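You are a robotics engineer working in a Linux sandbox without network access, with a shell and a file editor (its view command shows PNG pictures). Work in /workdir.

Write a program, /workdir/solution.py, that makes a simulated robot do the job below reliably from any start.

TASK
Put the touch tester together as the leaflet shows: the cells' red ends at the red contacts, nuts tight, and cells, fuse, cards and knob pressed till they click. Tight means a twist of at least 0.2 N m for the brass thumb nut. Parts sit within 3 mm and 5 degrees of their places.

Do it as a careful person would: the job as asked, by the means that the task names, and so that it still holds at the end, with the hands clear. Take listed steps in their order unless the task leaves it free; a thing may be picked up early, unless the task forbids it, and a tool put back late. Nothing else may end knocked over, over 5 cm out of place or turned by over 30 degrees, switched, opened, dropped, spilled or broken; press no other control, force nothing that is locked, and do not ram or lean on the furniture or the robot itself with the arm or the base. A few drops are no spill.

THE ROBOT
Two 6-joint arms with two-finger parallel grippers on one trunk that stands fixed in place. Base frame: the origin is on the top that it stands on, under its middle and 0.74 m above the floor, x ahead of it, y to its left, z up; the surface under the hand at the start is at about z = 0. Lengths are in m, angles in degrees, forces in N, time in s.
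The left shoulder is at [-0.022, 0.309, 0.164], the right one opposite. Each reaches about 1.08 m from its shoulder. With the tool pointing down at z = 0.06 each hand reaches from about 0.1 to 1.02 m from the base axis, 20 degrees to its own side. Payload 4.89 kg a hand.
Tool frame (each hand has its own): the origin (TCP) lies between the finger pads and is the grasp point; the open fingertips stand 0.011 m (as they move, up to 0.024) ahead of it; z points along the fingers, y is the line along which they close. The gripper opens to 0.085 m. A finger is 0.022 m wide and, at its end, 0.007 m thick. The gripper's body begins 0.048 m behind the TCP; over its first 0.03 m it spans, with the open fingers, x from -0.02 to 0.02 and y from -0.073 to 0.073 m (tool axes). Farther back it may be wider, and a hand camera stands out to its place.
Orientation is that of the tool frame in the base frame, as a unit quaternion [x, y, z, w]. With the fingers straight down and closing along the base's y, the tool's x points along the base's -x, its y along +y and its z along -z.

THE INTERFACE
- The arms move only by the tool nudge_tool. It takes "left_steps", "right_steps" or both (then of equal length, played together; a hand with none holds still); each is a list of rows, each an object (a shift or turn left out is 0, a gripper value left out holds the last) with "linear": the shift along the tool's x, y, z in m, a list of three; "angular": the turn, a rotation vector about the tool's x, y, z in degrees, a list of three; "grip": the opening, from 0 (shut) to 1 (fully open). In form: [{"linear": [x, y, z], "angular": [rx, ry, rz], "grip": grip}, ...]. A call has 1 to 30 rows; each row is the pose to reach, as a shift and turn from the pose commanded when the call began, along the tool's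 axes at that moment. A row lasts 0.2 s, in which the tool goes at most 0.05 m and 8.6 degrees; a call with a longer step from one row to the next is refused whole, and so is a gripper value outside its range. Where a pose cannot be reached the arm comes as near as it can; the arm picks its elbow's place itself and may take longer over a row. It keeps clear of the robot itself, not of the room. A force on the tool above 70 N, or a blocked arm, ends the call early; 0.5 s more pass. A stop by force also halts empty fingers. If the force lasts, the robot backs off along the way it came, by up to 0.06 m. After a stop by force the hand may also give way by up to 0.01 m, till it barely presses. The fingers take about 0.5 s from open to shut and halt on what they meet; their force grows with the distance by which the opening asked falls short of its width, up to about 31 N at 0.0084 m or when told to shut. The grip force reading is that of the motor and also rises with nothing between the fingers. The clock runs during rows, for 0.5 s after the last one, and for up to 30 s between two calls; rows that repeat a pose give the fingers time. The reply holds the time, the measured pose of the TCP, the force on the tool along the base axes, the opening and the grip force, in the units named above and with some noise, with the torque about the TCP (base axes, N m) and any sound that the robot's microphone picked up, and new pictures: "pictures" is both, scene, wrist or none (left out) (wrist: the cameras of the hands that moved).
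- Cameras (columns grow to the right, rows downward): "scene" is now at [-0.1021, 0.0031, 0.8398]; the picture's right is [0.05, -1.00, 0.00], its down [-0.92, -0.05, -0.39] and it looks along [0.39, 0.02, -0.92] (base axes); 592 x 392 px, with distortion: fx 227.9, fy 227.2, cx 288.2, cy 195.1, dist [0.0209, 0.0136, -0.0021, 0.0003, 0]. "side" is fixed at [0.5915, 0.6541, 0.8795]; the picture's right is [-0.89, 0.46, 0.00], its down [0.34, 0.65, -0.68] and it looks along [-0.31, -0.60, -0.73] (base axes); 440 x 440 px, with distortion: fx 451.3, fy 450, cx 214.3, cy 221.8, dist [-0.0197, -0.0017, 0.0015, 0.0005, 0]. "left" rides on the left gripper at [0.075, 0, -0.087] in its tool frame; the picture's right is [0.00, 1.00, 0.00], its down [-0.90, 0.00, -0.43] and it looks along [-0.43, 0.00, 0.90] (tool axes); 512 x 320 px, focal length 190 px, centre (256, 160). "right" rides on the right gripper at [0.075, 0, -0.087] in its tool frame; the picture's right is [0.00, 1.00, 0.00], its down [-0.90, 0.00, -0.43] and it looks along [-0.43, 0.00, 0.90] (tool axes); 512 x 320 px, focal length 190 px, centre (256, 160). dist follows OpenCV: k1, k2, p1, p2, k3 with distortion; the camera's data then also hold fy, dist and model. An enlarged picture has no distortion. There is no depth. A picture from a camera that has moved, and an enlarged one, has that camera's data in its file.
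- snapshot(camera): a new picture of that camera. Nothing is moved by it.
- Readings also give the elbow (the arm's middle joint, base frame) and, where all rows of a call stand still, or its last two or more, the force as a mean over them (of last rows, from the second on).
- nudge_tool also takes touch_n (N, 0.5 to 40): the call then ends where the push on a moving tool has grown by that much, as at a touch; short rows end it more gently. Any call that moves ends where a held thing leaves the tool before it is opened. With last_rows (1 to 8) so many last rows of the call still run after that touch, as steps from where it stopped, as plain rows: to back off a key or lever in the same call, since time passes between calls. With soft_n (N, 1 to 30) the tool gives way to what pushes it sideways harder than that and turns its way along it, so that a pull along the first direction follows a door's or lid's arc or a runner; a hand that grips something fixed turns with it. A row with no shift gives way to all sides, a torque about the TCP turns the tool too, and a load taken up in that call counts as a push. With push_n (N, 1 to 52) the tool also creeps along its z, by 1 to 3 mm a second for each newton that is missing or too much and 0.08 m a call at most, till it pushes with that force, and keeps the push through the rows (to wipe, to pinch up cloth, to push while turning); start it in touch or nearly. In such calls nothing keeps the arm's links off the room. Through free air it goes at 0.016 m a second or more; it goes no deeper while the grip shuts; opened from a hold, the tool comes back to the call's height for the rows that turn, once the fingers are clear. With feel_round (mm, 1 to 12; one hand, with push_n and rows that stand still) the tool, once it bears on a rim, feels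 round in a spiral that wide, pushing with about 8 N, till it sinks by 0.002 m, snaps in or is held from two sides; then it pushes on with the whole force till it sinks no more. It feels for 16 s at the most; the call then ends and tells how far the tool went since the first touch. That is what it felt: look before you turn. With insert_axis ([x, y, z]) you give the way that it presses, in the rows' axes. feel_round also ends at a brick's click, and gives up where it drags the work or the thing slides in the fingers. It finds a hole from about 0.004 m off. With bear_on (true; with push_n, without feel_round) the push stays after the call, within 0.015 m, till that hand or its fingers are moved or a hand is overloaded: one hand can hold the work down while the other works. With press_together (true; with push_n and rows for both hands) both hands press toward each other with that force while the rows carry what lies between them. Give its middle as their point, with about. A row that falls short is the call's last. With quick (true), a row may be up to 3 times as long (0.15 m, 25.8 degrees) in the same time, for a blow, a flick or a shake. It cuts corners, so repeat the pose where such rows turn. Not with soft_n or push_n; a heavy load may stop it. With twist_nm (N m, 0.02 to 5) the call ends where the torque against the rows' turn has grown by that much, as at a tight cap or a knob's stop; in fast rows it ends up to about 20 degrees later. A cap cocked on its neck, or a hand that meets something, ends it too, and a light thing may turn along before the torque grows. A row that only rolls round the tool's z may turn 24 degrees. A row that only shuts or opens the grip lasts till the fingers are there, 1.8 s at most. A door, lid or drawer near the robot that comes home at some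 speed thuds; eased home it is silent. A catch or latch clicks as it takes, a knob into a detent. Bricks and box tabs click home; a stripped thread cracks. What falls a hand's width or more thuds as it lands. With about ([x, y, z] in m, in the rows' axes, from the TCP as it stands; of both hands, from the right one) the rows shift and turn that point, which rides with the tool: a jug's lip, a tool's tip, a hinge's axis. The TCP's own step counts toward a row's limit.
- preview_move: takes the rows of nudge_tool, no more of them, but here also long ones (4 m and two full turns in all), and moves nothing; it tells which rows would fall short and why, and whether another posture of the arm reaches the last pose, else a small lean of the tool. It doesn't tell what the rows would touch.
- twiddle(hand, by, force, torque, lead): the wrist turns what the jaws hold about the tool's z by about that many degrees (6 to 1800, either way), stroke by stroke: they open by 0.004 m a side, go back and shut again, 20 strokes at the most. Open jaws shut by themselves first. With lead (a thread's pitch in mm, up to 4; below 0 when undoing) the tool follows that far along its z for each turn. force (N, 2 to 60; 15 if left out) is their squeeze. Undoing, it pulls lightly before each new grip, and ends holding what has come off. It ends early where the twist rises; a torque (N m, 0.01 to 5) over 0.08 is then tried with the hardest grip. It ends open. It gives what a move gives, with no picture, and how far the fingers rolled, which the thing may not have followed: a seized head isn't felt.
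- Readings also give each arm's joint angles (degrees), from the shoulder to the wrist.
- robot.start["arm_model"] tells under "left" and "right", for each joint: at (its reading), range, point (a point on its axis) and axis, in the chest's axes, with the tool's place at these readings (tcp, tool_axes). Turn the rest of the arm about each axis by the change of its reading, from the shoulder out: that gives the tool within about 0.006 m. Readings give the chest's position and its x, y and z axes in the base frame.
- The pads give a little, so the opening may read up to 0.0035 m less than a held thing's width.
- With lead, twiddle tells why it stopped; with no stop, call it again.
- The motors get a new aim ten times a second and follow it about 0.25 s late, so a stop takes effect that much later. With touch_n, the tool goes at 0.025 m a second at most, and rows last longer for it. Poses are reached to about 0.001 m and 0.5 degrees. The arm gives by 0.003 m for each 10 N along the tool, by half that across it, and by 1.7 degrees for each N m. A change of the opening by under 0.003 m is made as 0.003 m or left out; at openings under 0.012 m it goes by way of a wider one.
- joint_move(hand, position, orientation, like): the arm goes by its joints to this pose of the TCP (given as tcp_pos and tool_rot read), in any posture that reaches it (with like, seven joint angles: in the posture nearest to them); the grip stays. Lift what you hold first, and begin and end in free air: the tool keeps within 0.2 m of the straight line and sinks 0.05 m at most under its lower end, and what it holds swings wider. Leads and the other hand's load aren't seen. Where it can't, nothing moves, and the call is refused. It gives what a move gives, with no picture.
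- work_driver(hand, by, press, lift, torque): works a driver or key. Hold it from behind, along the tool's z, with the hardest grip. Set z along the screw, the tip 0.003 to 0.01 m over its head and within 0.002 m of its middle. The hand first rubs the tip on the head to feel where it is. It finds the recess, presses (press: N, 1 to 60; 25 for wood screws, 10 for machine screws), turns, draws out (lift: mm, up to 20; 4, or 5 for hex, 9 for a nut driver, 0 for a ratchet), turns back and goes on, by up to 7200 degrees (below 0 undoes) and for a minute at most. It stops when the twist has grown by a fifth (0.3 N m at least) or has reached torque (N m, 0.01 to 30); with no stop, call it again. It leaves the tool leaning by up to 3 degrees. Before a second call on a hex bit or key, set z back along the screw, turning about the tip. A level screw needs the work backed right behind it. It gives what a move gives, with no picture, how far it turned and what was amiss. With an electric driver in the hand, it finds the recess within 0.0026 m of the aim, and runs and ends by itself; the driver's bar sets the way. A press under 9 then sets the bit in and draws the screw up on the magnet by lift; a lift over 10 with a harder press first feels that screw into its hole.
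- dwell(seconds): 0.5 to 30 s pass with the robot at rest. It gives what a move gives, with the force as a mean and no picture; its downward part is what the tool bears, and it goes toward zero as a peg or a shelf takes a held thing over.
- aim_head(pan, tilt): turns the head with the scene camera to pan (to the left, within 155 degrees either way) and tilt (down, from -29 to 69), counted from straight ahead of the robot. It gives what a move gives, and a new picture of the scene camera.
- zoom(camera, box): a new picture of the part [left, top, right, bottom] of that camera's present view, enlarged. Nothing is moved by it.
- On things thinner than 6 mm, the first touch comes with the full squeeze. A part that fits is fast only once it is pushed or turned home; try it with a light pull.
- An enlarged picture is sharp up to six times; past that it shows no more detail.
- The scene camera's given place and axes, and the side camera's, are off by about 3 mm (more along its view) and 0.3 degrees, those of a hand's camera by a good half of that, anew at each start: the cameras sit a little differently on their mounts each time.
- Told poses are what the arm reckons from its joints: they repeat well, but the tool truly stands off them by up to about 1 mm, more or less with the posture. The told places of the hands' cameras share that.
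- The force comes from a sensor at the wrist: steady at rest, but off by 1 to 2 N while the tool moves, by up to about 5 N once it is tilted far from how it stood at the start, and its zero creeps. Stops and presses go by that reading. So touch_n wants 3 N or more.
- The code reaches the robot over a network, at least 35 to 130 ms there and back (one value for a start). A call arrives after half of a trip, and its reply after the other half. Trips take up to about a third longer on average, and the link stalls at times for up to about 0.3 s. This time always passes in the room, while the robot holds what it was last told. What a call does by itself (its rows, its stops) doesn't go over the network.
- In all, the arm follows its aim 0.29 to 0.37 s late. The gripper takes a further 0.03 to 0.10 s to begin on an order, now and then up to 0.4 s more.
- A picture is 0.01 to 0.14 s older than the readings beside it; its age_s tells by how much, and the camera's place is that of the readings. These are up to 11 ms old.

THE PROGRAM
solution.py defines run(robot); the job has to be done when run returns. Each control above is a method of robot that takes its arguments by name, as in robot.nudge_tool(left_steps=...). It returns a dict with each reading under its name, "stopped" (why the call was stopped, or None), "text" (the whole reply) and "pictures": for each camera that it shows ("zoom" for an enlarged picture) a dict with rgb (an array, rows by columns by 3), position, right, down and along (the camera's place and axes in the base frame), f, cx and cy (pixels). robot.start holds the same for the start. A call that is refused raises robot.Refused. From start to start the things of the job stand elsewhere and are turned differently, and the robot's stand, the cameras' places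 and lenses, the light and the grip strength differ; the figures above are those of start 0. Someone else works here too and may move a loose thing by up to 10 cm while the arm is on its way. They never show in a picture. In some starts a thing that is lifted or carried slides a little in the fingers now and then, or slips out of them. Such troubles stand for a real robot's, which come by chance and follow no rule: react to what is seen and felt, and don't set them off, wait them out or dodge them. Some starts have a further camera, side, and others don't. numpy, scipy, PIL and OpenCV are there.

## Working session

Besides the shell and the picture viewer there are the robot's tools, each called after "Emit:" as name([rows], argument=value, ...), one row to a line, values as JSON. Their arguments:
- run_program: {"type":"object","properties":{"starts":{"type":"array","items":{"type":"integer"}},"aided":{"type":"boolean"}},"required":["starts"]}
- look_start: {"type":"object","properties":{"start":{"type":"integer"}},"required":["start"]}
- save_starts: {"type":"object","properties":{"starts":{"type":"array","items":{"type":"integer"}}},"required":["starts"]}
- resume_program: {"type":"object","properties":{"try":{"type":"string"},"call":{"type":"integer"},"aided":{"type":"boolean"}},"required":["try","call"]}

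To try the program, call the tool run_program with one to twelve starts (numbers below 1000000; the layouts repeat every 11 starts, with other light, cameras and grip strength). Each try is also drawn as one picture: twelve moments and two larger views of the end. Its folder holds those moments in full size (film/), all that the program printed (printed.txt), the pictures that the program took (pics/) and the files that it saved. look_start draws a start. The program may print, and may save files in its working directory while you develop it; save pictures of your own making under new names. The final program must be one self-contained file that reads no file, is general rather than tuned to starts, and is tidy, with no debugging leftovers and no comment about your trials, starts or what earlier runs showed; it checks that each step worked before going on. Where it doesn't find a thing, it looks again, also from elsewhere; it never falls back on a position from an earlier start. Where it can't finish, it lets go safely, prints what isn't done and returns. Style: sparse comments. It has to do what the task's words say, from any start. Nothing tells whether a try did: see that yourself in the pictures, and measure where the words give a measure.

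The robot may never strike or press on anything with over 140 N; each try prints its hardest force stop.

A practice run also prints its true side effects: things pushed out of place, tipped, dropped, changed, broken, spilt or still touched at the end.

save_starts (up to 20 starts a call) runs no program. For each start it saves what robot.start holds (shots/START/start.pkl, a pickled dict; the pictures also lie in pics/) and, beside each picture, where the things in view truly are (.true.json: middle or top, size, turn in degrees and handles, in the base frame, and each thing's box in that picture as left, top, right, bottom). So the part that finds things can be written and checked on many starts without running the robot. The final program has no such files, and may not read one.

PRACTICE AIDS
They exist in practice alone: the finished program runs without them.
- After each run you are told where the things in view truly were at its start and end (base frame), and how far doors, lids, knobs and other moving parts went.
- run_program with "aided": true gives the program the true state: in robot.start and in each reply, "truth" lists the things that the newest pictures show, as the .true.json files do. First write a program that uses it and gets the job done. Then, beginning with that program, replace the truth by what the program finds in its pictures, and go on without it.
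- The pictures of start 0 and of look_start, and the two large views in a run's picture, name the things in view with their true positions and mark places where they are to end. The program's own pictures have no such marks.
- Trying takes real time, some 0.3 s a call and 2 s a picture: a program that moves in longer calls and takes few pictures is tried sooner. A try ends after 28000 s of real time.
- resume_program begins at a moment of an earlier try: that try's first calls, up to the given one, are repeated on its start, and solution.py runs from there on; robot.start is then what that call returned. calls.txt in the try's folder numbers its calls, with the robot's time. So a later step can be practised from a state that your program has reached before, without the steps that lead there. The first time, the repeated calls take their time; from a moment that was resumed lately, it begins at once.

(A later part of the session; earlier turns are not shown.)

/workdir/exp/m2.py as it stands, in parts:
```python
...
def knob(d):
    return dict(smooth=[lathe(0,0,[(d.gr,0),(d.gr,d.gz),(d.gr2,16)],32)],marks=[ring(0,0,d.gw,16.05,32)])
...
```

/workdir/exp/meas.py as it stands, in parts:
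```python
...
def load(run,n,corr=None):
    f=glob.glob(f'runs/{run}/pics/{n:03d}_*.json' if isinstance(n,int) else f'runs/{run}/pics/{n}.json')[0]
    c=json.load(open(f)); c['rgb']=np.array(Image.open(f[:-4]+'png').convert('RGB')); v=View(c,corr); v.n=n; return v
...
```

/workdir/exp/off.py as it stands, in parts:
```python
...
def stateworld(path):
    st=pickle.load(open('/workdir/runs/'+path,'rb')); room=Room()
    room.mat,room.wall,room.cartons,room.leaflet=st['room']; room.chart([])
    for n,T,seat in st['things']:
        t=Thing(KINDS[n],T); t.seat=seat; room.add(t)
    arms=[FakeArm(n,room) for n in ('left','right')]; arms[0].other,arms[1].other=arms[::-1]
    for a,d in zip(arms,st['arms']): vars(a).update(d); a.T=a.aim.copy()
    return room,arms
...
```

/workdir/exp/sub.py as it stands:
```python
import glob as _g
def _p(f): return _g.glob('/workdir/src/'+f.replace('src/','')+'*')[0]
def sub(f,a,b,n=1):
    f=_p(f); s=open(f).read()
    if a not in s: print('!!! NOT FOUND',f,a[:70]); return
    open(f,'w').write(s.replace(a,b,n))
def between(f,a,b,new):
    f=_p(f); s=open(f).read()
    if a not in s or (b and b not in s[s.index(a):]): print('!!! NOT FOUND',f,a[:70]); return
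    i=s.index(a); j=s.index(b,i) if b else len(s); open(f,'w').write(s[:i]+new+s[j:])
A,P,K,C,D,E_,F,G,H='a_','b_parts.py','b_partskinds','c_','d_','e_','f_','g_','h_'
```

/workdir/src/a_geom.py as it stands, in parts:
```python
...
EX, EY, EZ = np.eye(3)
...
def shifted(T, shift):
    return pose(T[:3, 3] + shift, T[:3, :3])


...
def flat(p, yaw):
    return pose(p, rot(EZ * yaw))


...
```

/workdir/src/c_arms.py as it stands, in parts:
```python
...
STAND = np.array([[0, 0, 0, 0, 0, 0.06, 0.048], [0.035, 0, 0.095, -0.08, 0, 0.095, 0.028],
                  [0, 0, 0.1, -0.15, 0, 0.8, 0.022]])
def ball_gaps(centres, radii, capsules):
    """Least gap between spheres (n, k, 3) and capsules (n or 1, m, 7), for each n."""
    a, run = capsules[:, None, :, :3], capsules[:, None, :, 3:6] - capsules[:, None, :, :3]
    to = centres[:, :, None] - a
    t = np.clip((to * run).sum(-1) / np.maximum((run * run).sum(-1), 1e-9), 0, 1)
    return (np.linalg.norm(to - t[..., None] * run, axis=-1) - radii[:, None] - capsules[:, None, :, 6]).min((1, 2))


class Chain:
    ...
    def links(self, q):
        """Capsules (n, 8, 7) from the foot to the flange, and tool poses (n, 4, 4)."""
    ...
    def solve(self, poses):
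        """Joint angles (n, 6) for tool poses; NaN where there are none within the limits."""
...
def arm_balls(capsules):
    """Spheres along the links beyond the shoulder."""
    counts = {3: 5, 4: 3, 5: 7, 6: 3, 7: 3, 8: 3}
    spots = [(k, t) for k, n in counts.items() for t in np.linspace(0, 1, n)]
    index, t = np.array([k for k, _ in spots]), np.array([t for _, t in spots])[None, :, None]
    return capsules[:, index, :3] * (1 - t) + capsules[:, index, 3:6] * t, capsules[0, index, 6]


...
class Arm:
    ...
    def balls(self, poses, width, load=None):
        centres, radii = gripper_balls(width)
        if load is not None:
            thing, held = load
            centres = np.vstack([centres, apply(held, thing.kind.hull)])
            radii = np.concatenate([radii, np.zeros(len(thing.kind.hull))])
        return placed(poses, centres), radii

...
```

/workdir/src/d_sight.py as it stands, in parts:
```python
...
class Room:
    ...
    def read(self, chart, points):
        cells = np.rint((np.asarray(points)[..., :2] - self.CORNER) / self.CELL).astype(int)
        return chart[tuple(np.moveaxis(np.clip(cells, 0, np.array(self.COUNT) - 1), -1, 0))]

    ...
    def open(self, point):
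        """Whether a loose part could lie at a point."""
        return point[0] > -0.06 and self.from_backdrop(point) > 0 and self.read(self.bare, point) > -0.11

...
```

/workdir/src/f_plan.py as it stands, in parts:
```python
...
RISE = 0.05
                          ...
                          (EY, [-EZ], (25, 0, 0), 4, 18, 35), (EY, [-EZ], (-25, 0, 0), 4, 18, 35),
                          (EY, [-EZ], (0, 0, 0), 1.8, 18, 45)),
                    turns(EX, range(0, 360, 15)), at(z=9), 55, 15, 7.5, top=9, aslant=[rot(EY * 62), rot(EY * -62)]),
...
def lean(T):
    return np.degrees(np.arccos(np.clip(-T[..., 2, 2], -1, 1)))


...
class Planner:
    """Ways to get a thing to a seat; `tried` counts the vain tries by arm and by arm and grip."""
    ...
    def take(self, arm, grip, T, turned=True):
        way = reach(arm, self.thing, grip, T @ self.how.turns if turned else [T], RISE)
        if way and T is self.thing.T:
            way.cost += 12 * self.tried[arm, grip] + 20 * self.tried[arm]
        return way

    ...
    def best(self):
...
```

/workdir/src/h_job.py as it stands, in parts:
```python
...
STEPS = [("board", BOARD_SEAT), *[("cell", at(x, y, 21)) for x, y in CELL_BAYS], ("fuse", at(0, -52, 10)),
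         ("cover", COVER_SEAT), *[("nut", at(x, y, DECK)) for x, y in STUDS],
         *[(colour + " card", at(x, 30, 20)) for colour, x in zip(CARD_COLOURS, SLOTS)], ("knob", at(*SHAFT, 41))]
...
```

```bash
cd /workdir; grep -n "" runs/042_start87/log.txt | sed -n 1,60p | cut -c1-220; cat exp/q4.py; grep -n "def gripper_balls" -A22 src/*.py; ls runs/042_start87
```

```text
1: [88] inspect chassis right True [ 294.6 -161.     0. ] [  0.    0.  -93.6] err [-0.4  0.  -0.3]
2:## 0 board
3: [94] inspect board right True [  71.3 -583.5    1.5] [-4.7 -4.1 84.1] err [ 0.5  0.7 -0.7]
4:  plan ('direct', 'right', 'w38.1', 'g3 t24') 0s at [ 435.6 -196.7    1.5] [ -0.3  -8.9 177.5]
5: [103] took right w38.1/38.1 lean 30 c24
6: [116] unit moved [ 0.8 -0.7 -0.1] [-0.1  0.  -0. ]
7: [123] gauge 0.56 slide [0.3 0.  0.9] [ 0.4  0.7 -0.2] err [ 0.3  0.4 -0.3]
8: [127] insert True touch [ 0.3  0.2 -0.6] F [-0.3  0.2 -0.5] end [ 0.3  0.2 -0.6] F [-0.3  0.2 -0.5] 
9: [133] observe [ 0.3 -0.1  0.6] [ 0.3  0.1 -0. ]
10:== s1 133
11:## 1 cell
12: [140] inspect cell right True [ 300.5 -587.4    9. ] [  0.    0.  -40.9] err [-0.8  0.9  0. ]
13:  plan ('direct', 'right', 'w18.0', 'g0 t7') 0s at [424.4  33.2   8.7] [ 0.1  0.  52.7]
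14: [149] took right w18/18.1 lean 0 c7
15: [156] unit moved [-0.4  1.1  0.5] [-0.  0.  0.]
16: [160] gauge 0.71 slide [ 0.1 -0.1  0.7] [ 0.  -0.2 -0.1] err [0.2 1.  0. ]
17: [164] insert True touch [-0.1  0.1  4.5] F [ 0.2  0.8 -1.1] end [-0.1  0.1  4.5] F [ 0.2  0.8 -1.1] 
18: [170] unit moved [-0.1 -1.1 -0. ] [ 0.1 -0.  -0. ]
19:  [174] nudge_tool | heard: snap
20: [177] pressed right h -1.3 clicked True
21:== s2 177
22:## 2 cell
23: [183] inspect cell right True [ 471.  -497.4    9. ] [-0.   0.  83.1] err [-0.1 -0.8  0. ]
24:  plan ('stage', 'right', 'w64.2', 'g22 t7') 8s at [324.4 197.9   8.4] [ 1.000e-01 -1.000e-01  1.767e+02]
25:Trying again: the cell did not come between the pads.
26:   (touch ['', '[ 0.1 -0.4 -0.2] F [0.3 0.4 0.3]'] w [85.1, 78.1] )
27: [201] inspect cell right False [ 470.5 -497.4    9. ] [-0.   0.  83.3] err [-40.5 -60.8   0. ]
28: [210] inspect cell left False [ 470.5 -497.4    9. ] [-0.   0.  83.3] err [-40.5 -60.8   0. ]
29: [360] search cell [ 498. -440.   34.] up [-0.02 -0.    1.  ] true [([246.0, -106.0, 21.0], -93.0, 0), ([511.0, -437.0, 9.0], 76.0, 9)]
30: [367] inspect cell right True [ 511.1 -437.7    9. ] [ 0.  -0.  76.1] err [ 0. -1.  0.]
31:  plan None 4s at [262.2 234.2   8.5] [ 1.000e-01 -1.000e-01  1.698e+02]
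32:Trying again: the cell cannot be gripped where it lies.
33:   (touch ['', '[ 0.1 -0.4 -0.2] F [0.3 0.4 0.3]'] w [85.1, 78.1] )
34: [375] inspect cell right True [ 511.1 -437.8    9. ] [ 0.  -0.  76.2] err [ 0.  -1.2  0. ]
35:  plan None 4s at [262.4 234.2   8.5] [ 1.000e-01 -1.000e-01  1.698e+02]
36:Trying again: the cell cannot be gripped where it lies.
37:   (touch ['', '[ 0.1 -0.4 -0.2] F [0.3 0.4 0.3]'] w [85.1, 78.1] )
38: [383] inspect cell right True [ 511.2 -437.9    9. ] [ 0.  -0.  76.2] err [ 0.1 -1.3  0. ]
39:  plan None 4s at [262.4 234.3   8.5] [ 1.000e-01 -1.000e-01  1.698e+02]
40:Trying again: the cell cannot be gripped where it lies.
41:   (touch ['', '[ 0.1 -0.4 -0.2] F [0.3 0.4 0.3]'] w [85.1, 78.1] )
42: [391] inspect cell right True [ 511.3 -437.8    9. ] [ 0.  -0.  76.3] err [ 0.2 -1.2  0. ]
43:  plan None 5s at [262.4 234.4   8.5] [ 1.000e-01 -1.000e-01  1.699e+02]
44:Trying again: the cell cannot be gripped where it lies.
45:   (touch ['', '[ 0.1 -0.4 -0.2] F [0.3 0.4 0.3]'] w [85.1, 78.1] )
46: [400] inspect cell right True [ 511.1 -437.9    9. ] [ 0.  -0.  76.2] err [ 0.  -1.2  0. ]
47:  plan None 4s at [262.4 234.2   8.5] [ 1.000e-01 -1.000e-01  1.698e+02]
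48:Trying again: the cell cannot be gripped where it lies.
49:   (touch ['', '[ 0.1 -0.4 -0.2] F [0.3 0.4 0.3]'] w [85.1, 78.1] )
50: [408] inspect cell right True [ 511.3 -437.8    9. ] [ 0.  -0.  76.2] err [ 0.2 -1.2  0. ]
51:  plan None 4s at [262.4 234.3   8.5] [ 1.000e-01 -1.000e-01  1.698e+02]
52:Trying again: the cell cannot be gripped where it lies.
53:   (touch ['', '[ 0.1 -0.4 -0.2] F [0.3 0.4 0.3]'] w [85.1, 78.1] )
54: [416] inspect cell right True [ 511.2 -437.8    9. ] [ 0.  -0.  76.2] err [ 0.1 -1.2  0. ]
55:  plan None 4s at [262.4 234.3   8.5] [ 1.000e-01 -1.000e-01  1.698e+02]
56:Trying again: the cell cannot be gripped where it lies.
57:   (touch ['', '[ 0.1 -0.4 -0.2] F [0.3 0.4 0.3]'] w [85.1, 78.1] )
58: [424] inspect cell right True [ 511.4 -437.9    9. ] [ 0.  -0.  76.2] err [ 0.3 -1.3  0. ]
59:  plan None 4s at [262.4 234.5   8.5] [ 1.000e-01 -1.000e-01  1.698e+02]
60:Trying again: the cell cannot be gripped where it lies.
# q4.py state kind attitude where n : share of random resting poses that have no plan
exec(open('/workdir/exp/off.py').read())
state,name,att,where,n=sys.argv[1:6]; room,arms=stateworld(state)
for a in arms: a.T=a.aim=a.home.copy()
ch=[t for t in room.things if t.kind.name=='chassis'][0]; kind=KINDS[name]; seat=[s for k,s in STEPS if k==name][0]
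for t in [t for t in room.things if t.kind is kind and t.seat is None][:1]: room.remove(t)
rng=np.random.default_rng(1); res=[]; t0=time.time(); bad=[]
while len(res)<int(n) and time.time()-t0<170:
    T=flat((0,0,0),rng.uniform(0,360))@kind.grounded(eval(att)); T=shifted(T,-apply(T,kind.shape.middle)*(1,1,0))
    if where=='mat': p=np.array([rng.uniform(0,0.47),rng.uniform(-0.6,0.6),0])
    else: p=apply(ch.T,np.array([rng.uniform(-100,100),rng.uniform(-85,85),39.1 if where=='cover' else 8])*MM)
    T=shifted(T,p); pts=apply(T,np.vstack([kind.shape.points,kind.probes[kind.colours&MAT==0]]))
    if room.distance(np.vstack([pts+EZ*z*MM for z in (0.3,4,6.5,8.5,12,20)]),(Room.TABLE,Room.RESTS) if where!='mat' else (Room.TABLE,)).min()<0: continue
    if where=='mat' and min(math.dist(p[:2],f[:2]) for f in room.feet)<0.075+kind.reach: continue
    t=Thing(kind,T); room.add(t); P=Planner(arms,t,ch.T@seat,collections.Counter()).best(); P=[P] if P else []; room.remove(t)
    res.append('none' if not P else 'slide' if P[0].slide is not None else ('stage' if P[0].put else 'dump') if P[0].staging else 'pass' if P[0].meeting else 'direct')
    if not P: bad.append(((apply(inv(ch.T),t.middle) if where!='mat' else t.middle)[:2]*1000).round().astype(int).tolist())
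print(name,att,where,dict(collections.Counter(res)),'%.1fs'%((time.time()-t0)/int(n)),bad[:14])
src/b_parts.py:140:def gripper_balls(width):
src/b_parts.py-141-    """Spheres (centres in the tool frame, radii) that stand for the hand; the first 14 are the fingers' ends."""
src/b_parts.py-142-    y, z = width / 2, tip(width)
src/b_parts.py-143-    pads = [(x, y + 3.3, z - 3.5, 3.6) for x in (-8, 0, 8)] + [(x, y + 3.3, z - 14, 3.6) for x in (-7.5, 7.5)]
src/b_parts.py-144-    links = [(0, y + 7.5, z - 13, 7), (0, y + 7.5, z - 26, 8), (7, y + 8, z - 45, 13), (-7, y + 8, z - 45, 13),
src/b_parts.py-145-             (0, y + 22, z - 47, 14), (0, (y + 80) / 2, (z - 107) / 2, 15), (0, 57, -62, 17)]
src/b_parts.py-146-    balls = [(a, k * b, c, r) for group in (pads, links) for a, b, c, r in group for k in (-1, 1)]
src/b_parts.py-147-    balls += [(0, 0, -68, 24), (0, 0, -95, 42), (0, 0, -130, 42), (80, 0, -98, 27), (55, 0, -125, 20)]
src/b_parts.py-148-    balls = np.array(balls) * MM
src/b_parts.py-149-    return balls[:, :3], balls[:, 3]
calls.txt
events.pkl
film
film.png
log.txt
pics
printed.txt
s1.st
s2.st
solution.py
```

```bash
cd /workdir; ls runs/042_start87/film | head -20; ls runs/042_start87/pics | head -5; cat src/b_partskinds.py
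```

```text
00_0s.png
01_22s.png
02_52s.png
03_80s.png
04_115s.png
05_150s.png
06_202s.png
07_254s.png
08_318s.png
09_400s.png
10_495s.png
11_607s.png
000_left.json
000_left.png
000_right.json
000_right.png
000_scene.json


# ---------------------------------------------------------------- how the parts look

GREY, MAT, RED, ORANGE, YELLOW, GREEN, BLUE, PURPLE, WHITE, PALE, EXPECTED = (1 << k for k in range(11))
ANY = 2047 - PALE
CARD_COLOURS = {"red": RED, "blue": BLUE, "yellow": YELLOW, "white": WHITE}


def grid(xs, ys, zs):
    return np.array(list(itertools.product(xs, ys, zs)), float)


class Kind:
    """A part's shape and looks. `patches` are (colours, possible middles, least and greatest area) of what gives it
    away, `probes` are (colours, points) that must show so, `rests` are the ways it usually lies, and after a fall
    it may be tipped by up to `topple`. `core` is (colours, solid) of its main piece, `coat` lists those of all
    pieces from the bottom up, `standing` is what shows of it in a slot, and `axis` the line that it is round about.
    `face` is a probe that shows only from some sides: (colours, points, those sides, the colours from elsewhere).
    `deck` is the height of a face on which other things may come to lie."""

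    def __init__(self, name, shape, patches, probes, rests=(np.eye(4),), yaws=range(0, 360, 10), lifts=(0, 7, 14),
                 slack=(15, 15, 8, 8, 8, 15), tries=1, core=None, coat=None, standing=None, axis=None, phases=(0,),
                 face=None, topple=180, deck=None):
        self.name, self.shape, self.rests, self.yaws, self.slack, self.tries = name, shape, rests, yaws, slack, tries
        self.patches = [(colours, np.array(middles) * MM, area) for colours, middles, area in patches]
        self.lifts = np.array(lifts) * MM
        self.core = core and (core[0], Shape(smooth=[core[1]]))
        self.coat = [(colours, solid * MM) for colours, solid in coat or [core]]
        self.standing, self.axis, self.phases, self.face, self.deck = standing, axis, phases, face, deck
        probes = probes + [face[:2]] if face else probes
        self.probes = np.vstack([points for _, points in probes]) * MM
        self.colours = np.concatenate([[colours] * len(points) for colours, points in probes])
        self.colours[(self.colours == WHITE) & bool(standing)] |= PALE
        self.weights = np.concatenate([[1 / len(probes) / len(points)] * len(points) for _, points in probes])
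        self.reach = np.linalg.norm(shape.points - shape.middle, axis=1).max()
        corners = shape.points[ConvexHull(shape.points).vertices]
        corners = np.unique(corners[np.argmax(corners @ grid(*[(-1, 0.01, 1)] * 3).T, axis=0)], axis=0)
        sides = [np.linspace(a, b, 6)[1:-1] for a, b in shape.points[shape.ends]
                 if np.linalg.norm(a - b) > 0.12 and a[2] == 0]
        self.hull = np.vstack([corners, *sides])
        if axis is None:
            tips = np.degrees(np.arccos(np.linspace(1, math.cos(math.radians(topple)), 70)))
            attitudes = [rot(EY * a) @ rot(EZ * 137.5 * k) for k, a in enumerate(tips)]
        else:
            attitudes = [rot(EY * a) @ frame(axis, EY).T for a in range(0, 181, 15)]
        self.tumbles = [self.grounded(R) for R in attitudes + [T[:3, :3] for T in rests]]

    def grounded(self, R):
        """The pose in which it touches the table in an attitude."""
        return pose(-EZ * (self.shape.points @ R[2]).min(), R)

    def looks(self, view, poses):
        """The colours that the probes should have in a picture, for each of some poses."""
        colours = np.tile(self.colours, (len(poses), 1))
        if self.face:
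            _, points, sides, otherwise = self.face
            toward = np.einsum("ij,ijk->ik", view.eye - poses[:, :3, 3], poses[:, :3, :3])
            colours[(toward @ np.transpose(sides)).max(1) < 0.35 * np.linalg.norm(toward, axis=1), -len(points):] = otherwise
        return colours


def outline(x, y, z):
    sides = np.linspace(-0.85, 0.85, 5)
    return np.vstack([grid(sides * x, (-y, y), [z]), grid((-x, x), sides * y, [z])])


def leaning(height, half, degrees):
    return [at(z=height + half * abs(math.sin(math.radians(a))), R=rot(EY * a)) for a in degrees]


SIDEWAYS, EDGEWAYS, HEADLONG = rot(EY * 90), rot(EX * 90), rot(EX * 180)
KINDS = {kind.name: kind for kind in [
    Kind("cover", COVER, [(RED, [(SLOTS[0], 63, 3)], (150, 900)), (BLUE, [(SLOTS[1], 63, 3)], (150, 900))],
         [(colour, grid((x - 5, x + 5), (57, 69), [3])) for x, colour in zip(SLOTS, CARD_COLOURS.values())]
         + [(WHITE, outline(99, 84, 3)), (ANY - WHITE, outline(111, 96, 3))],
         yaws=range(0, 360, 4), lifts=(0, 18, 36), topple=30, deck=3.1 * MM,
         coat=[(WHITE, box(-105, 105, -90, 90, 0, 3)), (GREY, rect(-62, 46, 49, 77, 3)), (GREY, box(-32, 32, -36, -24, 3, 28)),
               *[(colour, rect(x - 9, x + 9, 52, 74, 3)) for x, colour in zip(SLOTS, CARD_COLOURS.values())]]),
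    Kind("chassis", CHASSIS, [(RED, [(34.5 + x, y, 23) for x, y in CELL_BAYS], (18, 900))],
         [(RED, grid([34.5 + x for x, _ in CELL_BAYS], (-56, -48), [25])), (ANY - MAT, outline(99, 84, 30)),
          (ANY - MAT, outline(99, 84, 2)), (MAT, outline(122, 107, 20))],
         yaws=range(0, 360, 4), lifts=[0], slack=(15, 15, 1, 0.2, 0.2, 15), tries=2, deck=8 * MM,
         coat=[(GREY | WHITE, box(-105, 105, -90, 90, 0, 36)),
               *[(RED, box(x + 32, x + 37, y - 8, y + 8, 8, 27)) for x, y in CELL_BAYS]]),
    Kind("board", BOARD, [(BLUE, [(60, 0, 9)], (70, 700))],
         [(BLUE, grid((55, 65), (-5, 5), [9])), (GREEN, grid((-70, -64), (-10, 0, 10), [1.7])),
          (GREEN | YELLOW, grid((-60, -36, -8, 20, 48, 70), (-20, 20), [1.7])), (GREY, grid(SLOTS, (-12, 0, 12), [9]))],
         leaning(0, 75, (0, -8, 8)), range(0, 360, 4), topple=65,
         coat=[(GREEN | YELLOW | GREY | WHITE, box(-75, 75, -25, 25, 0, 12)), (BLUE, box(53, 67, -7, 7, 2, 14))]),
    *[Kind(name + " card", CARD, [(colour, [(0, 0, 23), (0, 0, 35), (0, 0, 41)], (90, 2000))]
           + [(YELLOW, [(0, 0, 4)], (70, 300))] * (colour == WHITE),
           [(colour, grid((-2.9, 2.9), (-13, -6, 6, 13), (39, 41))), (colour, grid([0], (-12, 0, 12), (20, 29, 35))),
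            (ANY - colour, grid([0], (-24, 24), [38]))],
           [at(z=5), at(z=4.05, R=SIDEWAYS), at(z=42, R=HEADLONG), at(z=15, R=EDGEWAYS)], tries=2,
           core=(colour, CARD_HEAD), coat=[(colour, np.vstack([CARD_HEAD, card_blade(0)]))], standing=STANDING_CARD,
           face=(YELLOW | ORANGE | GREY, grid([0], np.linspace(-12, 12, 12), [4]), (EX, -EX), ANY))
      for name, colour in CARD_COLOURS.items()],
    Kind("cell", CELL, [(PURPLE, [(-6, 0, 0)], (350, 1700))],
         [(PURPLE, grid((-28, -15, 0, 15), (-4, 4), (-4, 4))), (RED, grid([26], (-4, 4), (-4, 4)))],
         leaning(9, 32, (0, -10, 10)), core=(PURPLE | RED, cell_piece(-32.5, 31.7)), axis=EX),
    Kind("nut", NUT, [(YELLOW, [(0, 0, 11)], (200, 1100))],
         [(YELLOW, ring(0, 0, 9.5, 11, 8)), (ANY - YELLOW, ring(0, 0, 21, 8, 8))],
         [at(), at(z=14, R=HEADLONG), at(z=13, R=EDGEWAYS)], range(0, 360, 15), slack=(15, 15, 6, 5, 5, 15), tries=2,
         core=(YELLOW, lathe(0, 0, [(12.5, 5), (12.5, 14)])), axis=EZ, phases=(0, 5, -5)),
    Kind("knob", KNOB, [(WHITE, [(0, 0, 16)], (60, 330)), (GREY, [(0, 0, 8)], (180, 900))],
         [(GREY, ring(0, 0, 9.3, 14, 8)), (GREY, ring(0, 0, 9.3, 8, 8, 22)), (ANY - GREY, ring(0, 0, 21, 8, 8))],
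         [at(), at(z=16, R=HEADLONG), at(z=10.9, R=EDGEWAYS)], range(0, 360, 15), slack=(15, 15, 6, 5, 5, 15), tries=2,
         core=(GREY, KNOB_BODY), axis=EZ, face=(WHITE, ring(0, 0, 3.5, 16, 6), [EZ], GREY)),
    Kind("fuse", FUSE, [(ORANGE, [(0, 0, 13.7)], (45, 420))],
         [(ORANGE, grid([0], (-7.5, -3, 3, 7.5), (10, 17.5))), (GREY | WHITE, grid([0], (-4.7, 4.7), [4])),
          (ANY - ORANGE, grid((-16, 16), (-16, 16), (-2, 30)))],
         [at(z=2.3, R=SIDEWAYS), at(z=19.85, R=HEADLONG), at(z=9.5, R=EDGEWAYS), at(z=10, R=rot(EY * 115)),
          at(z=0, R=rot(EY * 65))], slack=(15, 15, 8, 15, 15, 15), tries=2, core=(ORANGE, FUSE_BODY))]}
```

View /workdir/runs/042_start87/film/11_607s.png

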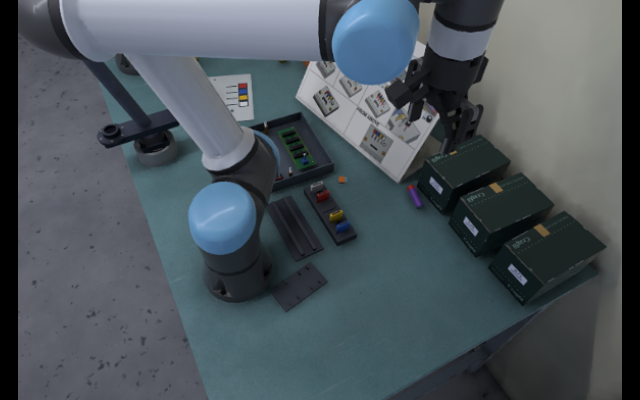

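```bash
cd /workdir; cat > exp/q6.py <<'E'
exec(open('/workdir/exp/off.py').read())
import glob
for f in sorted(glob.glob('/workdir/runs/04[2]_start*/s1.st')+glob.glob('/workdir/runs/038_start*/s1.st'),key=lambda f:int(f.split('start')[1].split('/')[0])%11):
    st=pickle.load(open(f,'rb')); mat,wall,cart,leaf=st['room']; n=int(f.split('start')[1].split('/')[0])
    print(n%11,n,'wall %.0f cartons %.0f'%(wall*1000,cart*1000),'leaf',None if leaf is None else (leaf[:2,3]*1000).round(), 'maxx', sorted([(int(T[0,3]*1000),int(T[1,3]*1000),n_) for n_,T,s in st['things']])[-3:])
E
python exp/q6.py; grep -n "CARTONS" src/b_parts.py
```

```text
0 88 wall -885 cartons 522 leaf [590. -32.] maxx [(309, -241, 'red card'), (349, -477, 'cell'), (434, -414, 'cell')]
0 77 wall -885 cartons 519 leaf [588. -32.] maxx [(307, -306, 'yellow card'), (348, -478, 'cell'), (433, -415, 'cell')]
1 89 wall -837 cartons 474 leaf [520.  20.] maxx [(345, -406, 'cell'), (350, 426, 'knob'), (357, -240, 'fuse')]
1 78 wall -837 cartons 474 leaf [520.  20.] maxx [(346, -406, 'cell'), (349, 422, 'knob'), (357, -240, 'fuse')]
2 79 wall -786 cartons 522 leaf [563.  30.] maxx [(387, -147, 'red card'), (396, -210, 'yellow card'), (401, -241, 'blue card')]
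2 90 wall -783 cartons 525 leaf [565.  25.] maxx [(389, -147, 'red card'), (398, -209, 'yellow card'), (402, -240, 'blue card')]
2 79 wall -786 cartons 522 leaf [563.  30.] maxx [(387, -146, 'red card'), (396, -210, 'yellow card'), (401, -241, 'blue card')]
3 91 wall -834 cartons 525 leaf [580.  -2.] maxx [(330, 9, 'board'), (330, 267, 'cover'), (441, -121, 'fuse')]
3 80 wall -837 cartons 525 leaf [580.  -5.] maxx [(329, 9, 'board'), (330, 267, 'cover'), (440, -122, 'fuse')]
4 92 wall -885 cartons 522 leaf [595. -62.] maxx [(349, -268, 'fuse'), (401, -399, 'cell'), (403, 341, 'knob')]
4 81 wall -885 cartons 522 leaf [595. -60.] maxx [(350, -267, 'fuse'), (401, -398, 'cell'), (403, 343, 'knob')]
5 93 wall -984 cartons 525 leaf [ 537. -147.] maxx [(365, -329, 'blue card'), (367, -297, 'yellow card'), (382, 223, 'knob')]
5 82 wall -984 cartons 522 leaf [ 533. -144.] maxx [(361, -297, 'yellow card'), (363, -329, 'blue card'), (380, 222, 'knob')]
6 94 wall -885 cartons 525 leaf [592. -48.] maxx [(354, -545, 'cell'), (386, -235, 'fuse'), (428, -394, 'cell')]
6 83 wall -885 cartons 525 leaf [593. -48.] maxx [(354, -546, 'cell'), (388, -236, 'fuse'), (428, -394, 'cell')]
7 95 wall -690 cartons 522 leaf [540. 165.] maxx [(373, 17, 'red card'), (373, 49, 'white card'), (379, 618, 'knob')]
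7 84 wall -690 cartons 525 leaf [535. 163.] maxx [(372, -41, 'yellow card'), (372, 21, 'red card'), (382, 621, 'knob')]
8 85 wall -786 cartons 522 leaf [565.  38.] maxx [(371, -157, 'fuse'), (399, -416, 'cell'), (412, -242, 'cell')]
8 74 wall -786 cartons 519 leaf [565.  38.] maxx [(372, -158, 'fuse'), (400, -416, 'cell'), (414, -242, 'cell')]
9 86 wall -690 cartons 522 leaf [562. 167.] maxx [(379, -28, 'fuse'), (463, 463, 'nut'), (468, -148, 'cell')]
9 75 wall -690 cartons 522 leaf [562. 167.] maxx [(380, -28, 'fuse'), (464, 462, 'nut'), (467, -148, 'cell')]
10 87 wall -987 cartons 525 leaf [ 558. -155.] maxx [(393, -310, 'fuse'), (460, 211, 'nut'), (469, -494, 'cell')]
10 76 wall -984 cartons 522 leaf [ 558. -157.] maxx [(395, -309, 'fuse'), (459, 210, 'nut'), (469, -494, 'cell')]
115:CARTONS = Shape(hiding=[box(-6, 400, -1000, 1000, 0, 110)])
```

```bash
cd /workdir; grep -n -A4 '"cell": Fitting' runs/034_start65/solution.py runs/031_start10/solution.py | cut -c1-220; grep -n "cell_piece" -A3 src/b_parts.py | head -30; grep -h -B2 -A2 "w6[345]" runs/*/log.txt | grep -v "^--" | grep -E "w6[345]|did not come|inspect cell" | cut -c1-170 | head -70
```

```text
runs/034_start65/solution.py:1644:    "cell": Fitting(grips((EY, [-EZ], (0, 0, 0), 6, 18, 0), (EY, [-EZ], (0, 0, 0), 3.5, 18, 10),
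runs/034_start65/solution.py-1645-                          (EY, [-EZ], (16, 0, 0), 5, 18, 20), (EY, [-EZ], (-16, 0, 0), 5, 18, 20),
runs/034_start65/solution.py-1646-                          (EY, [-EZ], (25, 0, 0), 4, 18, 35), (EY, [-EZ], (-25, 0, 0), 4, 18, 35),
runs/034_start65/solution.py-1647-                          (EY, [-EZ], (0, 0, 0), 1.8, 18, 45), (EX, [-EZ], (0, 0, 0), 5, 65, 30)),
runs/034_start65/solution.py-1648-                    turns(EX, range(0, 360, 15)), at(z=9), 55, 15, 7.5, top=9),
--
runs/031_start10/solution.py:1502:    "cell": Fitting(grips((EY, [-EZ], (0, 0, 0), 6, 18, 0), (EY, [-EZ], (0, 0, 0), 3.5, 18, 10),
runs/031_start10/solution.py-1503-                          (EY, [-EZ], (16, 0, 0), 5, 18, 20), (EY, [-EZ], (-16, 0, 0), 5, 18, 20),
runs/031_start10/solution.py-1504-                          (EX, [-EZ], (0, 0, 0), 5, 65, 30)),
runs/031_start10/solution.py-1505-                    turns(EX, (0, 15, -15, 30, -30)), at(z=9), 55, 15, 7.5, top=9),
runs/031_start10/solution.py-1506-    "fuse": Fitting(grips((EY, [EX, -EX], (0, 0, 13.7), 2, 19, 0), (EY, [-EZ, EZ], (0, 0, 13.7), 4, 19, 0),
75:def cell_piece(start, end):
76-    return lathe(0, 0, [(9.03, start), (9.03, end)], 32)[:, [2, 0, 1]]
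77-
78-
--
103:CELL = Shape([cell_piece(-32.5, 20.9), cell_piece(20.9, 31.7)])
104-FUSE = Shape(fuse_blades(), smooth=[FUSE_BODY])
105-CARD_TAG, CARD_CONTACTS = rect(-1.82, 1.82, -11, 11, 42.05), rect(-12.9, 12.9, 1.1, 7, 0.87)[:, [2, 0, 1]]
106-CARD = Shape([card_blade(0)], [CARD_TAG, CARD_CONTACTS, CARD_CONTACTS * (-1, -1, 1)], [CARD_HEAD])
 [203] inspect cell right True [ 471.  -497.9    9. ] [-0.   0.  83.1] err [-0.1 -1.3  0. ]
 [212] took right w65/64.8 lean 5 c3
 [356] took left w64/64.0 lean 38 c21
 [214] inspect cell right True [ 470.6 -498.     9. ] [-0.   0.  83.2] err [-0.4 -1.4  0. ]
 [223] took right w65/64.8 lean 5 c3
 [304] took left w64/64.1 lean 30 c19
 [275] inspect cell left True [308.8  34.8  17.6] [  0.3   0.3 -81.5] err [0.7 0.2 0.6]
 [286] took right w65/64.8 lean 8 c14
 [296] inspect cell right True [ 318.2 -230.1   26.6] [  2.1  -0.  179.9] err [-0.4 -0.1 -0.4]
 [306] took right w65/65.2 lean 1 c4
 [292] inspect cell right True [ 302.8 -419.5   12.5] [ 0.   0.4 -2.9] err [-0.6  0.5 -0.5]
 [303] took left w65/65.3 lean 5 c65
 [309] inspect cell right True [137.5 -84.7  16.6] [-1.000e+00 -1.000e-01 -1.684e+02] err [ 0.9  0.4 -0.4]
 [321] took left w65/64.8 lean 1 c27
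 [213] inspect cell right True [434.2 -65.2   9. ] [  0.    0.  -73.7] err [-0.9  0.2  0. ]
 [222] took right w65/64.9 lean 5 c2
 [281] inspect cell left True [333.8 165.7  15.8] [ 0.1 -0.1 81.6] err [-0.3 -0.7 -1.2]
 [290] took left w65/64.8 lean 0 c20
 [460] took left w64/64.0 lean 31 c19
 [247] inspect cell right True [ 470.6 -497.3    9. ] [-0.   0.  83.2] err [-0.4 -0.7  0. ]
 [256] took right w65/64.8 lean 5 c4
 [174] inspect cell right True [320.3 -64.1  27.6] [   0.     0.  -163.5] err [ 0.7 -0.   0.6]
 [183] took right w65/64.8 lean 0 c2
 [386] took left w64/64.0 lean 31 c19
 [182] inspect cell right True [ 470.5 -497.6    9. ] [-0.   0.  83.1] err [-0.6 -1.   0. ]
 [191] took right w65/64.8 lean 5 c3
 [176] inspect cell left True [224.6  42.6  17.1] [  0.    0.  -92.4] err [-0.4  0.   0.1]
  plan ('stage', 'right', 'w64.2', 'g94 t16') 11s at [-30.5 -75.6  17. ] [ 0.  -0.1 -0.7]
 [188] took right w64.20000156888995/64.9 lean 20 c16
 [286] inspect cell right True [221.1 -20.3  17.1] [  0.    0.  -91.6] err [0.1 0.1 0.1]
  plan ('stage', 'right', 'w64.2', 'g103 t9') 12s at [ 32.1 -77.1  17. ] [ 0.1 -0.1 -0.4]
Trying again: the cell did not come between the pads.
 [141] inspect cell right True [ 125.6 -243.3   12.7] [ -0.2  -1.  -18.6] err [-0.8 -0.2 -0.3]
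  plan ('stage', 'right', 'w64.5', 'g41 t16') 19s at [-415.3   64.4   11.6] [ -0.9  -0.9 -99.2]
 [150] took right w64.51588311191732/64.7 lean 38 c16
  plan ('stage', 'left', 'w64.0', 'g43 t19') 1s at [246.2  50.9   0.6] [ 2.000e-01 -1.000e-01 -1.767e+02]
 [324] took left w64/64.0 lean 30 c19
 [242] inspect cell right True [ 470.9 -497.8    9. ] [-0.   0.  83.1] err [-0.2 -1.2  0. ]
  plan ('stage', 'right', 'w64.2', 'g24 t8') 7s at [325.3 196.7  10. ] [-2.000e-01 -1.000e-01  1.766e+02]
 [272] inspect cell right True [ 471.  -499.1    9. ] [-0.   0.  83.1] err [-0.1 -0.5  0. ]
  plan ('stage', 'right', 'w64.2', 'g24 t8') 9s at [326.6 196.9  10. ] [-2.000e-01 -1.000e-01  1.767e+02]
 [281] took right w64.20000659292022/64.8 lean 0 c8
 [198] inspect cell right True [ 303.4 -419.4   14.5] [ 0.   0.3 -2.8] err [0.  0.7 1.5]
  plan ('stage', 'left', 'w64.3', 'g35 t21') 16s at [-12.4 362.7  13.2] [ -0.5   0.  179.6]
 [209] took left w64.29377198669081/64.8 lean 0 c21
 [141] inspect cell right True [ 125.4 -243.5   13.7] [  0.1   0.4 -18.2] err [-1.  -0.4  0.7]
  plan ('stage', 'right', 'w64.3', 'g37 t16') 16s at [-415.8   65.9   14. ] [  0.3   0.2 -99. ]
 [150] took right w64.31879082966316/64.9 lean 20 c16
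  plan ('stage', 'left', 'w64.0', 'g43 t19') 1s at [246.6  51.7   0.6] [ 1.000e-01 -2.000e-01 -1.767e+02]
 [322] took left w64/64.0 lean 30 c19
 [183] inspect cell right True [ 471.  -497.4    9. ] [-0.   0.  83.1] err [-0.1 -0.8  0. ]
  plan ('stage', 'right', 'w64.2', 'g22 t7') 8s at [324.4 197.9   8.4] [ 1.000e-01 -1.000e-01  1.767e+02]
Trying again: the cell did not come between the pads.
 [240] inspect cell right True [ 303.  -419.3   14.1] [ 0.   0.4 -3.2] err [-0.4  0.7  1.1]
  plan ('stage', 'left', 'w64.3', 'g35 t25') 14s at [-11.5 362.9  15.5] [ -0.7  -0.4 179.3]
Trying again: the cell did not come between the pads.
 [281] inspect cell right True [ 324.8 -423.2   13.8] [ 0.   0.3 -3.3] err [-0.6 -0.1  0.8]
  plan ('stage', 'right', 'w64.3', 'g37 t17') 13s at [-33.4 365.8  15.2] [ -0.5  -0.4 179.1]
 [290] took right w64.29329660237482/64.8 lean 20 c17
```

```bash
cd /workdir; cat > /tmp/e.py <<'E'
exec(open('/workdir/exp/sub.py').read())
sub(F,"""(EY, [-EZ], (0, 0, 0), 1.8, 18, 45)),""","""(EY, [-EZ], (0, 0, 0), 1.8, 18, 45), (EX, [-EZ], (0, 0, 0), 5, 65, 10)),""")
E
python /tmp/e.py; sed -n '/## 11/,$p' runs/042_start91/log.txt | cut -c1-200 | head -60; cat exp/dev.py | head -60
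```

```text
## 11 knob
 [703] inspect knob left True [116.6 316.8   0. ] [ 0.   0.  16.2] err [ 0.6 -0.2  0. ]
  plan ('stage', 'left', 'w21.7', 'g4 t22') 2s at [-3.055e+02 -1.846e+02  1.000e-01] [-1.000e-01  1.000e-01  1.067e+02]
preview: left hand would fall short: row 7 (row 7: the arm would meet the robot's body; short by 0.045 m and 1.0 degrees; another posture of the arm reaches the last pos
preview: left hand would fall short: row 9 (row 9: the arm would meet the robot's body; short by 0.042 m and 0.0 degrees; another posture of the arm reaches the last pos
preview: left hand would fall short: row 11 (row 11: the arm would meet the robot's body; short by 0.042 m and 0.0 degrees; another posture of the arm reaches the last p
Trying again: there is no way to the knob.
   (touch ['[-0.6 -0.4  0.1] F [-0.5 -0.4 -0.4]', '[ 0.1 -0.4 -0.8] F [-1.   0.7  1.6]'] w [34.4, 0.0] )
 [715] inspect knob left True [116.7 316.8   0. ] [ 0.  -0.   4.6] err [ 0.7 -0.2  0. ]
  plan ('stage', 'left', 'w21.7', 'g4 t43') 4s at [-3.055e+02 -1.846e+02  1.000e-01] [-0.2  0.1 95.1]
preview: left hand would fall short: row 4, 5 (row 4: the arm would meet the robot's body; short by 0.003 m and 2.0 degrees; another posture of the arm reaches the last 
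preview: left hand would fall short: row 4, 5 (row 4: the arm would meet the robot's body; short by 0.004 m and 3.0 degrees; another posture of the arm reaches the last 
preview: left hand would fall short: row 6, 7 (row 6: the arm would meet the robot's body; short by 0.006 m and 0.0 degrees; another posture of the arm reaches the last 
Trying again: there is no way to the knob.
   (touch ['[-0.6 -0.4  0.1] F [-0.5 -0.4 -0.4]', '[ 0.1 -0.4 -0.8] F [-1.   0.7  1.6]'] w [34.4, 0.0] )
 [727] inspect knob left True [116.5 316.6   0. ] [ 0. -0.  4.] err [ 0.5 -0.4  0. ]
  plan ('stage', 'left', 'w21.7', 'g5 t63') 22s at [-3.053e+02 -1.847e+02  1.000e-01] [-0.2  0.1 94.6]
preview: left hand would fall short: row 6, 7 (row 6: the arm would meet the robot's body; short by 0.004 m and 4.0 degrees; another posture of the arm reaches the last 
preview: left hand would fall short: row 7, 8 (row 7: the arm would meet the robot's body; short by 0.006 m and 7.0 degrees; another posture of the arm reaches the last 
preview: left hand would fall short: row 8, 9 (row 8: the arm would meet the robot's body; short by 0.004 m and 0.0 degrees; another posture of the arm reaches the last 
Trying again: there is no way to the knob.
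   (touch ['[-0.6 -0.4  0.1] F [-0.5 -0.4 -0.4]', '[ 0.1 -0.4 -0.8] F [-1.   0.7  1.6]'] w [34.4, 0.0] )
 [739] inspect knob left True [116.5 316.6   0. ] [ 0.  -0.   3.8] err [ 0.5 -0.4  0. ]
  plan ('stage', 'left', 'w21.7', 'g5 t83') 21s at [-3.053e+02 -1.847e+02  1.000e-01] [-0.2  0.1 94.3]
preview: left hand would fall short: row 6 (row 6: the arm would meet the robot's body; short by 0.049 m and 2.0 degrees; another posture of the arm reaches the last pos
preview: left hand would fall short: row 5, 6 (row 5: the arm would meet the robot's body; short by 0.003 m and 3.0 degrees; another posture of the arm reaches the last 
preview: left hand would fall short: row 7, 8 (row 7: the arm would meet the robot's body; short by 0.004 m and 0.0 degrees; another posture of the arm reaches the last 
Trying again: there is no way to the knob.
   (touch ['[-0.6 -0.4  0.1] F [-0.5 -0.4 -0.4]', '[ 0.1 -0.4 -0.8] F [-1.   0.7  1.6]'] w [34.4, 0.0] )
 [751] inspect knob left True [116.5 316.7   0. ] [ 0.  -0.   2.8] err [ 0.5 -0.3  0. ]
  plan ('stage', 'left', 'w21.7', 'g4 t113') 20s at [-3.054e+02 -1.847e+02  1.000e-01] [-0.2  0.1 93.3]
preview: left hand would fall short: row 8, 9 (row 8: the arm would meet the robot's body; short by 0.005 m and 0.0 degrees; another posture of the arm reaches the last 
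preview: left hand would fall short: row 8, 9 (row 8: the arm would meet the robot's body; short by 0.005 m and 0.0 degrees; another posture of the arm reaches the last 
preview: left hand would fall short: row 11, 12 (row 11: the arm would meet the robot's body; short by 0.005 m and 0.0 degrees; another posture of the arm reaches the la
Trying again: there is no way to the knob.
   (touch ['[-0.6 -0.4  0.1] F [-0.5 -0.4 -0.4]', '[ 0.1 -0.4 -0.8] F [-1.   0.7  1.6]'] w [34.4, 0.0] )
 [763] inspect knob left True [116.6 316.7   0. ] [ 0.  -0.   4.8] err [ 0.6 -0.3  0. ]
  plan ('stage', 'left', 'w21.7', 'g4 t132') 22s at [-3.053e+02 -1.847e+02  1.000e-01] [-0.1  0.1 95.3]
preview: left hand would fall short: row 4 (row 4: the arm would meet the robot's body; short by 0.045 m and 1.0 degrees; another posture of the arm reaches the last pos
preview: left hand would fall short: row 4 (row 4: the arm would meet the robot's body; short by 0.032 m and 1.0 degrees; another posture of the arm reaches the last pos
preview: left hand would fall short: row 6 (row 6: the arm would meet the robot's body; short by 0.034 m and 0.0 degrees; another posture of the arm reaches the last pos
Trying again: there is no way to the knob.
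   (touch ['[-0.6 -0.4  0.1] F [-0.5 -0.4 -0.4]', '[ 0.1 -0.4 -0.8] F [-1.   0.7  1.6]'] w [34.4, 0.0] )
 [776] inspect knob left True [116.5 316.6   0. ] [ 0.  -0.   3.9] err [ 0.5 -0.4  0. ]
  plan ('stage', 'left', 'w21.7', 'g6 t146') 25s at [-3.052e+02 -1.847e+02  1.000e-01] [-0.2  0.1 94.4]
preview: left hand would fall short: row 8 (row 8: the arm would meet the robot's body; short by 0.046 m and 2.0 degrees; another posture of the arm reaches the last pos
preview: left hand would fall short: row 7, 8 (row 7: the arm would meet the robot's body; short by 0.003 m and 4.0 degrees; another posture of the arm reaches the last 
preview: left hand would fall short: row 10 (row 10: the arm would meet the robot's body; short by 0.035 m and 0.0 degrees; another posture of the arm reaches the last p
Trying again: there is no way to the knob.
   (touch ['[-0.6 -0.4  0.1] F [-0.5 -0.4 -0.4]', '[ 0.1 -0.4 -0.8] F [-1.   0.7  1.6]'] w [34.4, 0.0] )
 [788] inspect knob left True [116.5 316.7   0. ] [ 0.  -0.  -2.6] err [ 0.5 -0.3  0. ]
  plan ('stage', 'left', 'w21.7', 'g6 t165') 24s at [-3.054e+02 -1.847e+02  1.000e-01] [-0.2  0.1 87.9]
  [797] nudge_tool | left hand out of reach, approached as far as the arm can: row 3 (row 3: the arm would meet the robot's body; short by 0.008 m and 0.0 degrees)
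 [797] took left w21.7/21.6 lean 60 c165
 [801] gauge 0.77 slide [ 3.5 -0.  -0.3] [-0.1  2.7 -0.1] err [ 0.  -0.7 -1.9]
 [805] laid down at [333. 220.]
 [811] inspect knob left True [329.6 209.1   0. ] [   0.    -0.  -108.5] err [ 1.6 -0.9  0. ]
  plan ('direct', 'right', 'w21.7', 'g0 t5') 0s at [-199.7   29.3   -0.4] [ -0.1  -0.1 -18. ]
 [823] took right w21.7/21.6 lean 0 c5
 [833] gauge 0.81 slide [-0. -0.  1.] [ 0. -0. -0.] err [ 0.1  0.9 -0.6]


import pickle, os, time
class Spy:
    """dev wrapper: counts calls, optional echo"""
    def __init__(self, robot, first=0):
        self.r, self.n, self.echo, self.start, self.Refused, self.last = robot, first, False, robot.start, robot.Refused, robot.start
    def __getattr__(self, name):
        f = getattr(self.r, name)
        def g(**k):
            try: r = f(**k)
            except self.Refused as x:
                print('refused', name, x); raise
            self.n += 1
            if 'truth' in r: self.truth = r['truth']
            if name == 'preview_move':
                if 'every row is in reach' not in r['text']: print('preview:', r['text'][:160].replace('\n', ' '))
            elif name != 'zoom':
                self.last = r
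                extra = [l for l in r['text'].split('\n') if not l.startswith(('t:', 'left_', 'right_', 'left joints', 'right joints', 'chest', 'head pan'))]
                extra = [l for l in extra if 'as much as was asked' not in l and not l.startswith(('hardest press', 'stops so far'))]
                if extra and (self.echo or r['stopped']): print('  [%d]' % self.n, name, '|', ' / '.join(extra)[:500])
            return r
        return g
def save_state(b, name):
    st = dict(n=b.spy.n, room=(b.room.mat, b.room.wall, b.room.cartons, b.room.leaflet),
              things=[(t.kind.name, t.T, t.seat) for t in b.room.things],
              arms=[dict(correction=a.correction, mount=a.mount, mat=a.mat, aim=a.aim) for a in b.arms],
              extra={k: v for k, v in vars(b).items() if isinstance(v, (int, float))})
    pickle.dump(st, open(name + '.st', 'wb'))
    print('==', name, b.spy.n)
def load_state(cls, robot, path):
    st = pickle.load(open(path, 'rb')); spy = Spy(robot, st['n'])
    class R: pass
    base = pickle.load(open('/workdir/shots/0/start.pkl', 'rb'))
    spy.start = {**base, **{k: v for k, v in robot.start.items() if k not in ('pictures',)}}
    b = cls(spy); b.spy = spy
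    b.room.mat, b.room.wall, b.room.cartons, b.room.leaflet = st['room']; b.room.chart([])
    for n, T, seat in st['things']:
        t = Thing(KINDS[n], T); t.seat = seat; b.room.add(t, [])
    for a, d in zip(b.arms, st['arms']):
        vars(a).update(d)
        if gap(a.aim, a.T)[0] > 0.0015: a.aim = a.T.copy()
    vars(b).update(st['extra'])
    return b
def ps(T): return '%s %s' % ((T[:3, 3] * 1000).round(1), rotvec(T[:3, :3]).round(1))
TN={'cover':'tester cover','chassis':'touch tester chassis','board':'main board','cell':'cell','nut':'brass thumb nut','knob':'round knob','fuse':'fuse'}
def tr(b, name):
    return [((np.array(t['centre']) * 1000).round(1).tolist(), round(t.get('yaw', 0), 1), t.get('tilt')) for t in getattr(b.spy, 'truth', []) if t['name'] == TN.get(name, name.replace(' card', ' model card'))]
```

```bash
cd /workdir; cat > exp/q7.py <<'E'
exec(open('/workdir/exp/off.py').read())
def parts(self,q,width,partner):
    capsules,T=self.chain.links(q); hand,limb=self.balls(T,width,None),arm_balls(capsules)
    d=dict(h0=ball_gaps(*hand,capsules[:,:1]),h1=ball_gaps(*hand,capsules[:,1:2]),h2=ball_gaps(*hand,capsules[:,2:3]),h3=ball_gaps(*hand,capsules[:,3:4]),hs=ball_gaps(*hand,STAND[None]),h5=ball_gaps(*hand,capsules[:,5:6]),
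      w04=ball_gaps(limb[0][:,-6:],limb[1][-6:],capsules[:,:4]),ls0=ball_gaps(*limb,STAND[None,:1]),ls1=ball_gaps(*limb,STAND[None,1:2]),ls2=ball_gaps(*limb,STAND[None,2:3]),lp=ball_gaps(*limb,partner[None]),hp=ball_gaps(*hand,partner[None]))
    return {k:(v*1000).round().astype(int).tolist() for k,v in d.items()}
room,arms=stateworld('042_start91/s11.st')
for a in arms: a.T=a.aim=a.home.copy()
ch=[t for t in room.things if t.kind.name=='chassis'][0]; knob=[t for t in room.things if t.kind.name=='knob'][0]; knob.T=flat((0.1166,0.3168,0),4)
tried=collections.Counter()
for k in range(8):
    p=Planner(arms,knob,ch.T@STEPS[-1][1],tried).best(); a=p.arm
    q=a.chain.solve([shifted(p.take.T,EZ*RISE),p.take.T])
    print(a.name,'lean %.0f'%lean(p.take.T),'z',p.take.T[:3,2].round(2),'x',p.take.T[:3,0].round(2),'open',p.take.opening,q[1].round(),parts(a,q,p.take.opening,a.other.at_home))
    tried[a,p.grip]+=1; tried[a]+=1
    if k>1: break
print([ (t.kind.name,(t.middle*1000).round()) for t in room.things if t.seat is None])
E
python exp/q7.py; grep -h "^preview" runs/04*/log.txt runs/038*/log.txt | sed 's/.*(row [0-9]*: \([^;]*\);.*/\1/' | sort | uniq -c; grep -c "^preview" runs/042*/log.txt
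```

```text
left lean 45 z [-0.4   0.59 -0.71] x [-0.4   0.59  0.71] open 35.7 [ 31.  -4. 149. 103. 107. -18.] {'h0': [34, 29], 'h1': [44, 53], 'h2': [41, 36], 'h3': [65, 62], 'hs': [202, 196], 'h5': [79, 79], 'w04': [107, 98], 'ls0': [220, 205], 'ls1': [209, 194], 'ls2': [220, 213], 'lp': [356, 357], 'hp': [427, 429]}
left lean 45 z [-0.4   0.59 -0.71] x [-0.4   0.59  0.71] open 35.7 [ 31.  -4. 149. 103. 107. -18.] {'h0': [34, 29], 'h1': [44, 53], 'h2': [41, 36], 'h3': [65, 62], 'hs': [202, 196], 'h5': [79, 79], 'w04': [107, 98], 'ls0': [220, 205], 'ls1': [209, 194], 'ls2': [220, 213], 'lp': [356, 357], 'hp': [427, 429]}
left lean 52 z [-0.44  0.65 -0.62] x [-0.34  0.51  0.79] open 35.7 [ 33.   3. 146. 100. 108. -15.] {'h0': [35, 29], 'h1': [44, 53], 'h2': [57, 53], 'h3': [74, 77], 'hs': [198, 192], 'h5': [80, 80], 'w04': [122, 118], 'ls0': [212, 198], 'ls1': [200, 185], 'ls2': [218, 210], 'lp': [345, 339], 'hp': [418, 421]}
[('chassis', array([298.,  10.,  26.])), ('knob', array([117., 317.,   8.]))]
     15 the arm would meet the other arm
     30 the arm would meet the robot's body
runs/042_start79/log.txt:0
runs/042_start85/log.txt:0
runs/042_start86/log.txt:0
runs/042_start87/log.txt:0
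runs/042_start88/log.txt:0
runs/042_start89/log.txt:0
runs/042_start90/log.txt:0
runs/042_start91/log.txt:21
runs/042_start92/log.txt:0
runs/042_start93/log.txt:0
runs/042_start94/log.txt:0
runs/042_start95/log.txt:6
```

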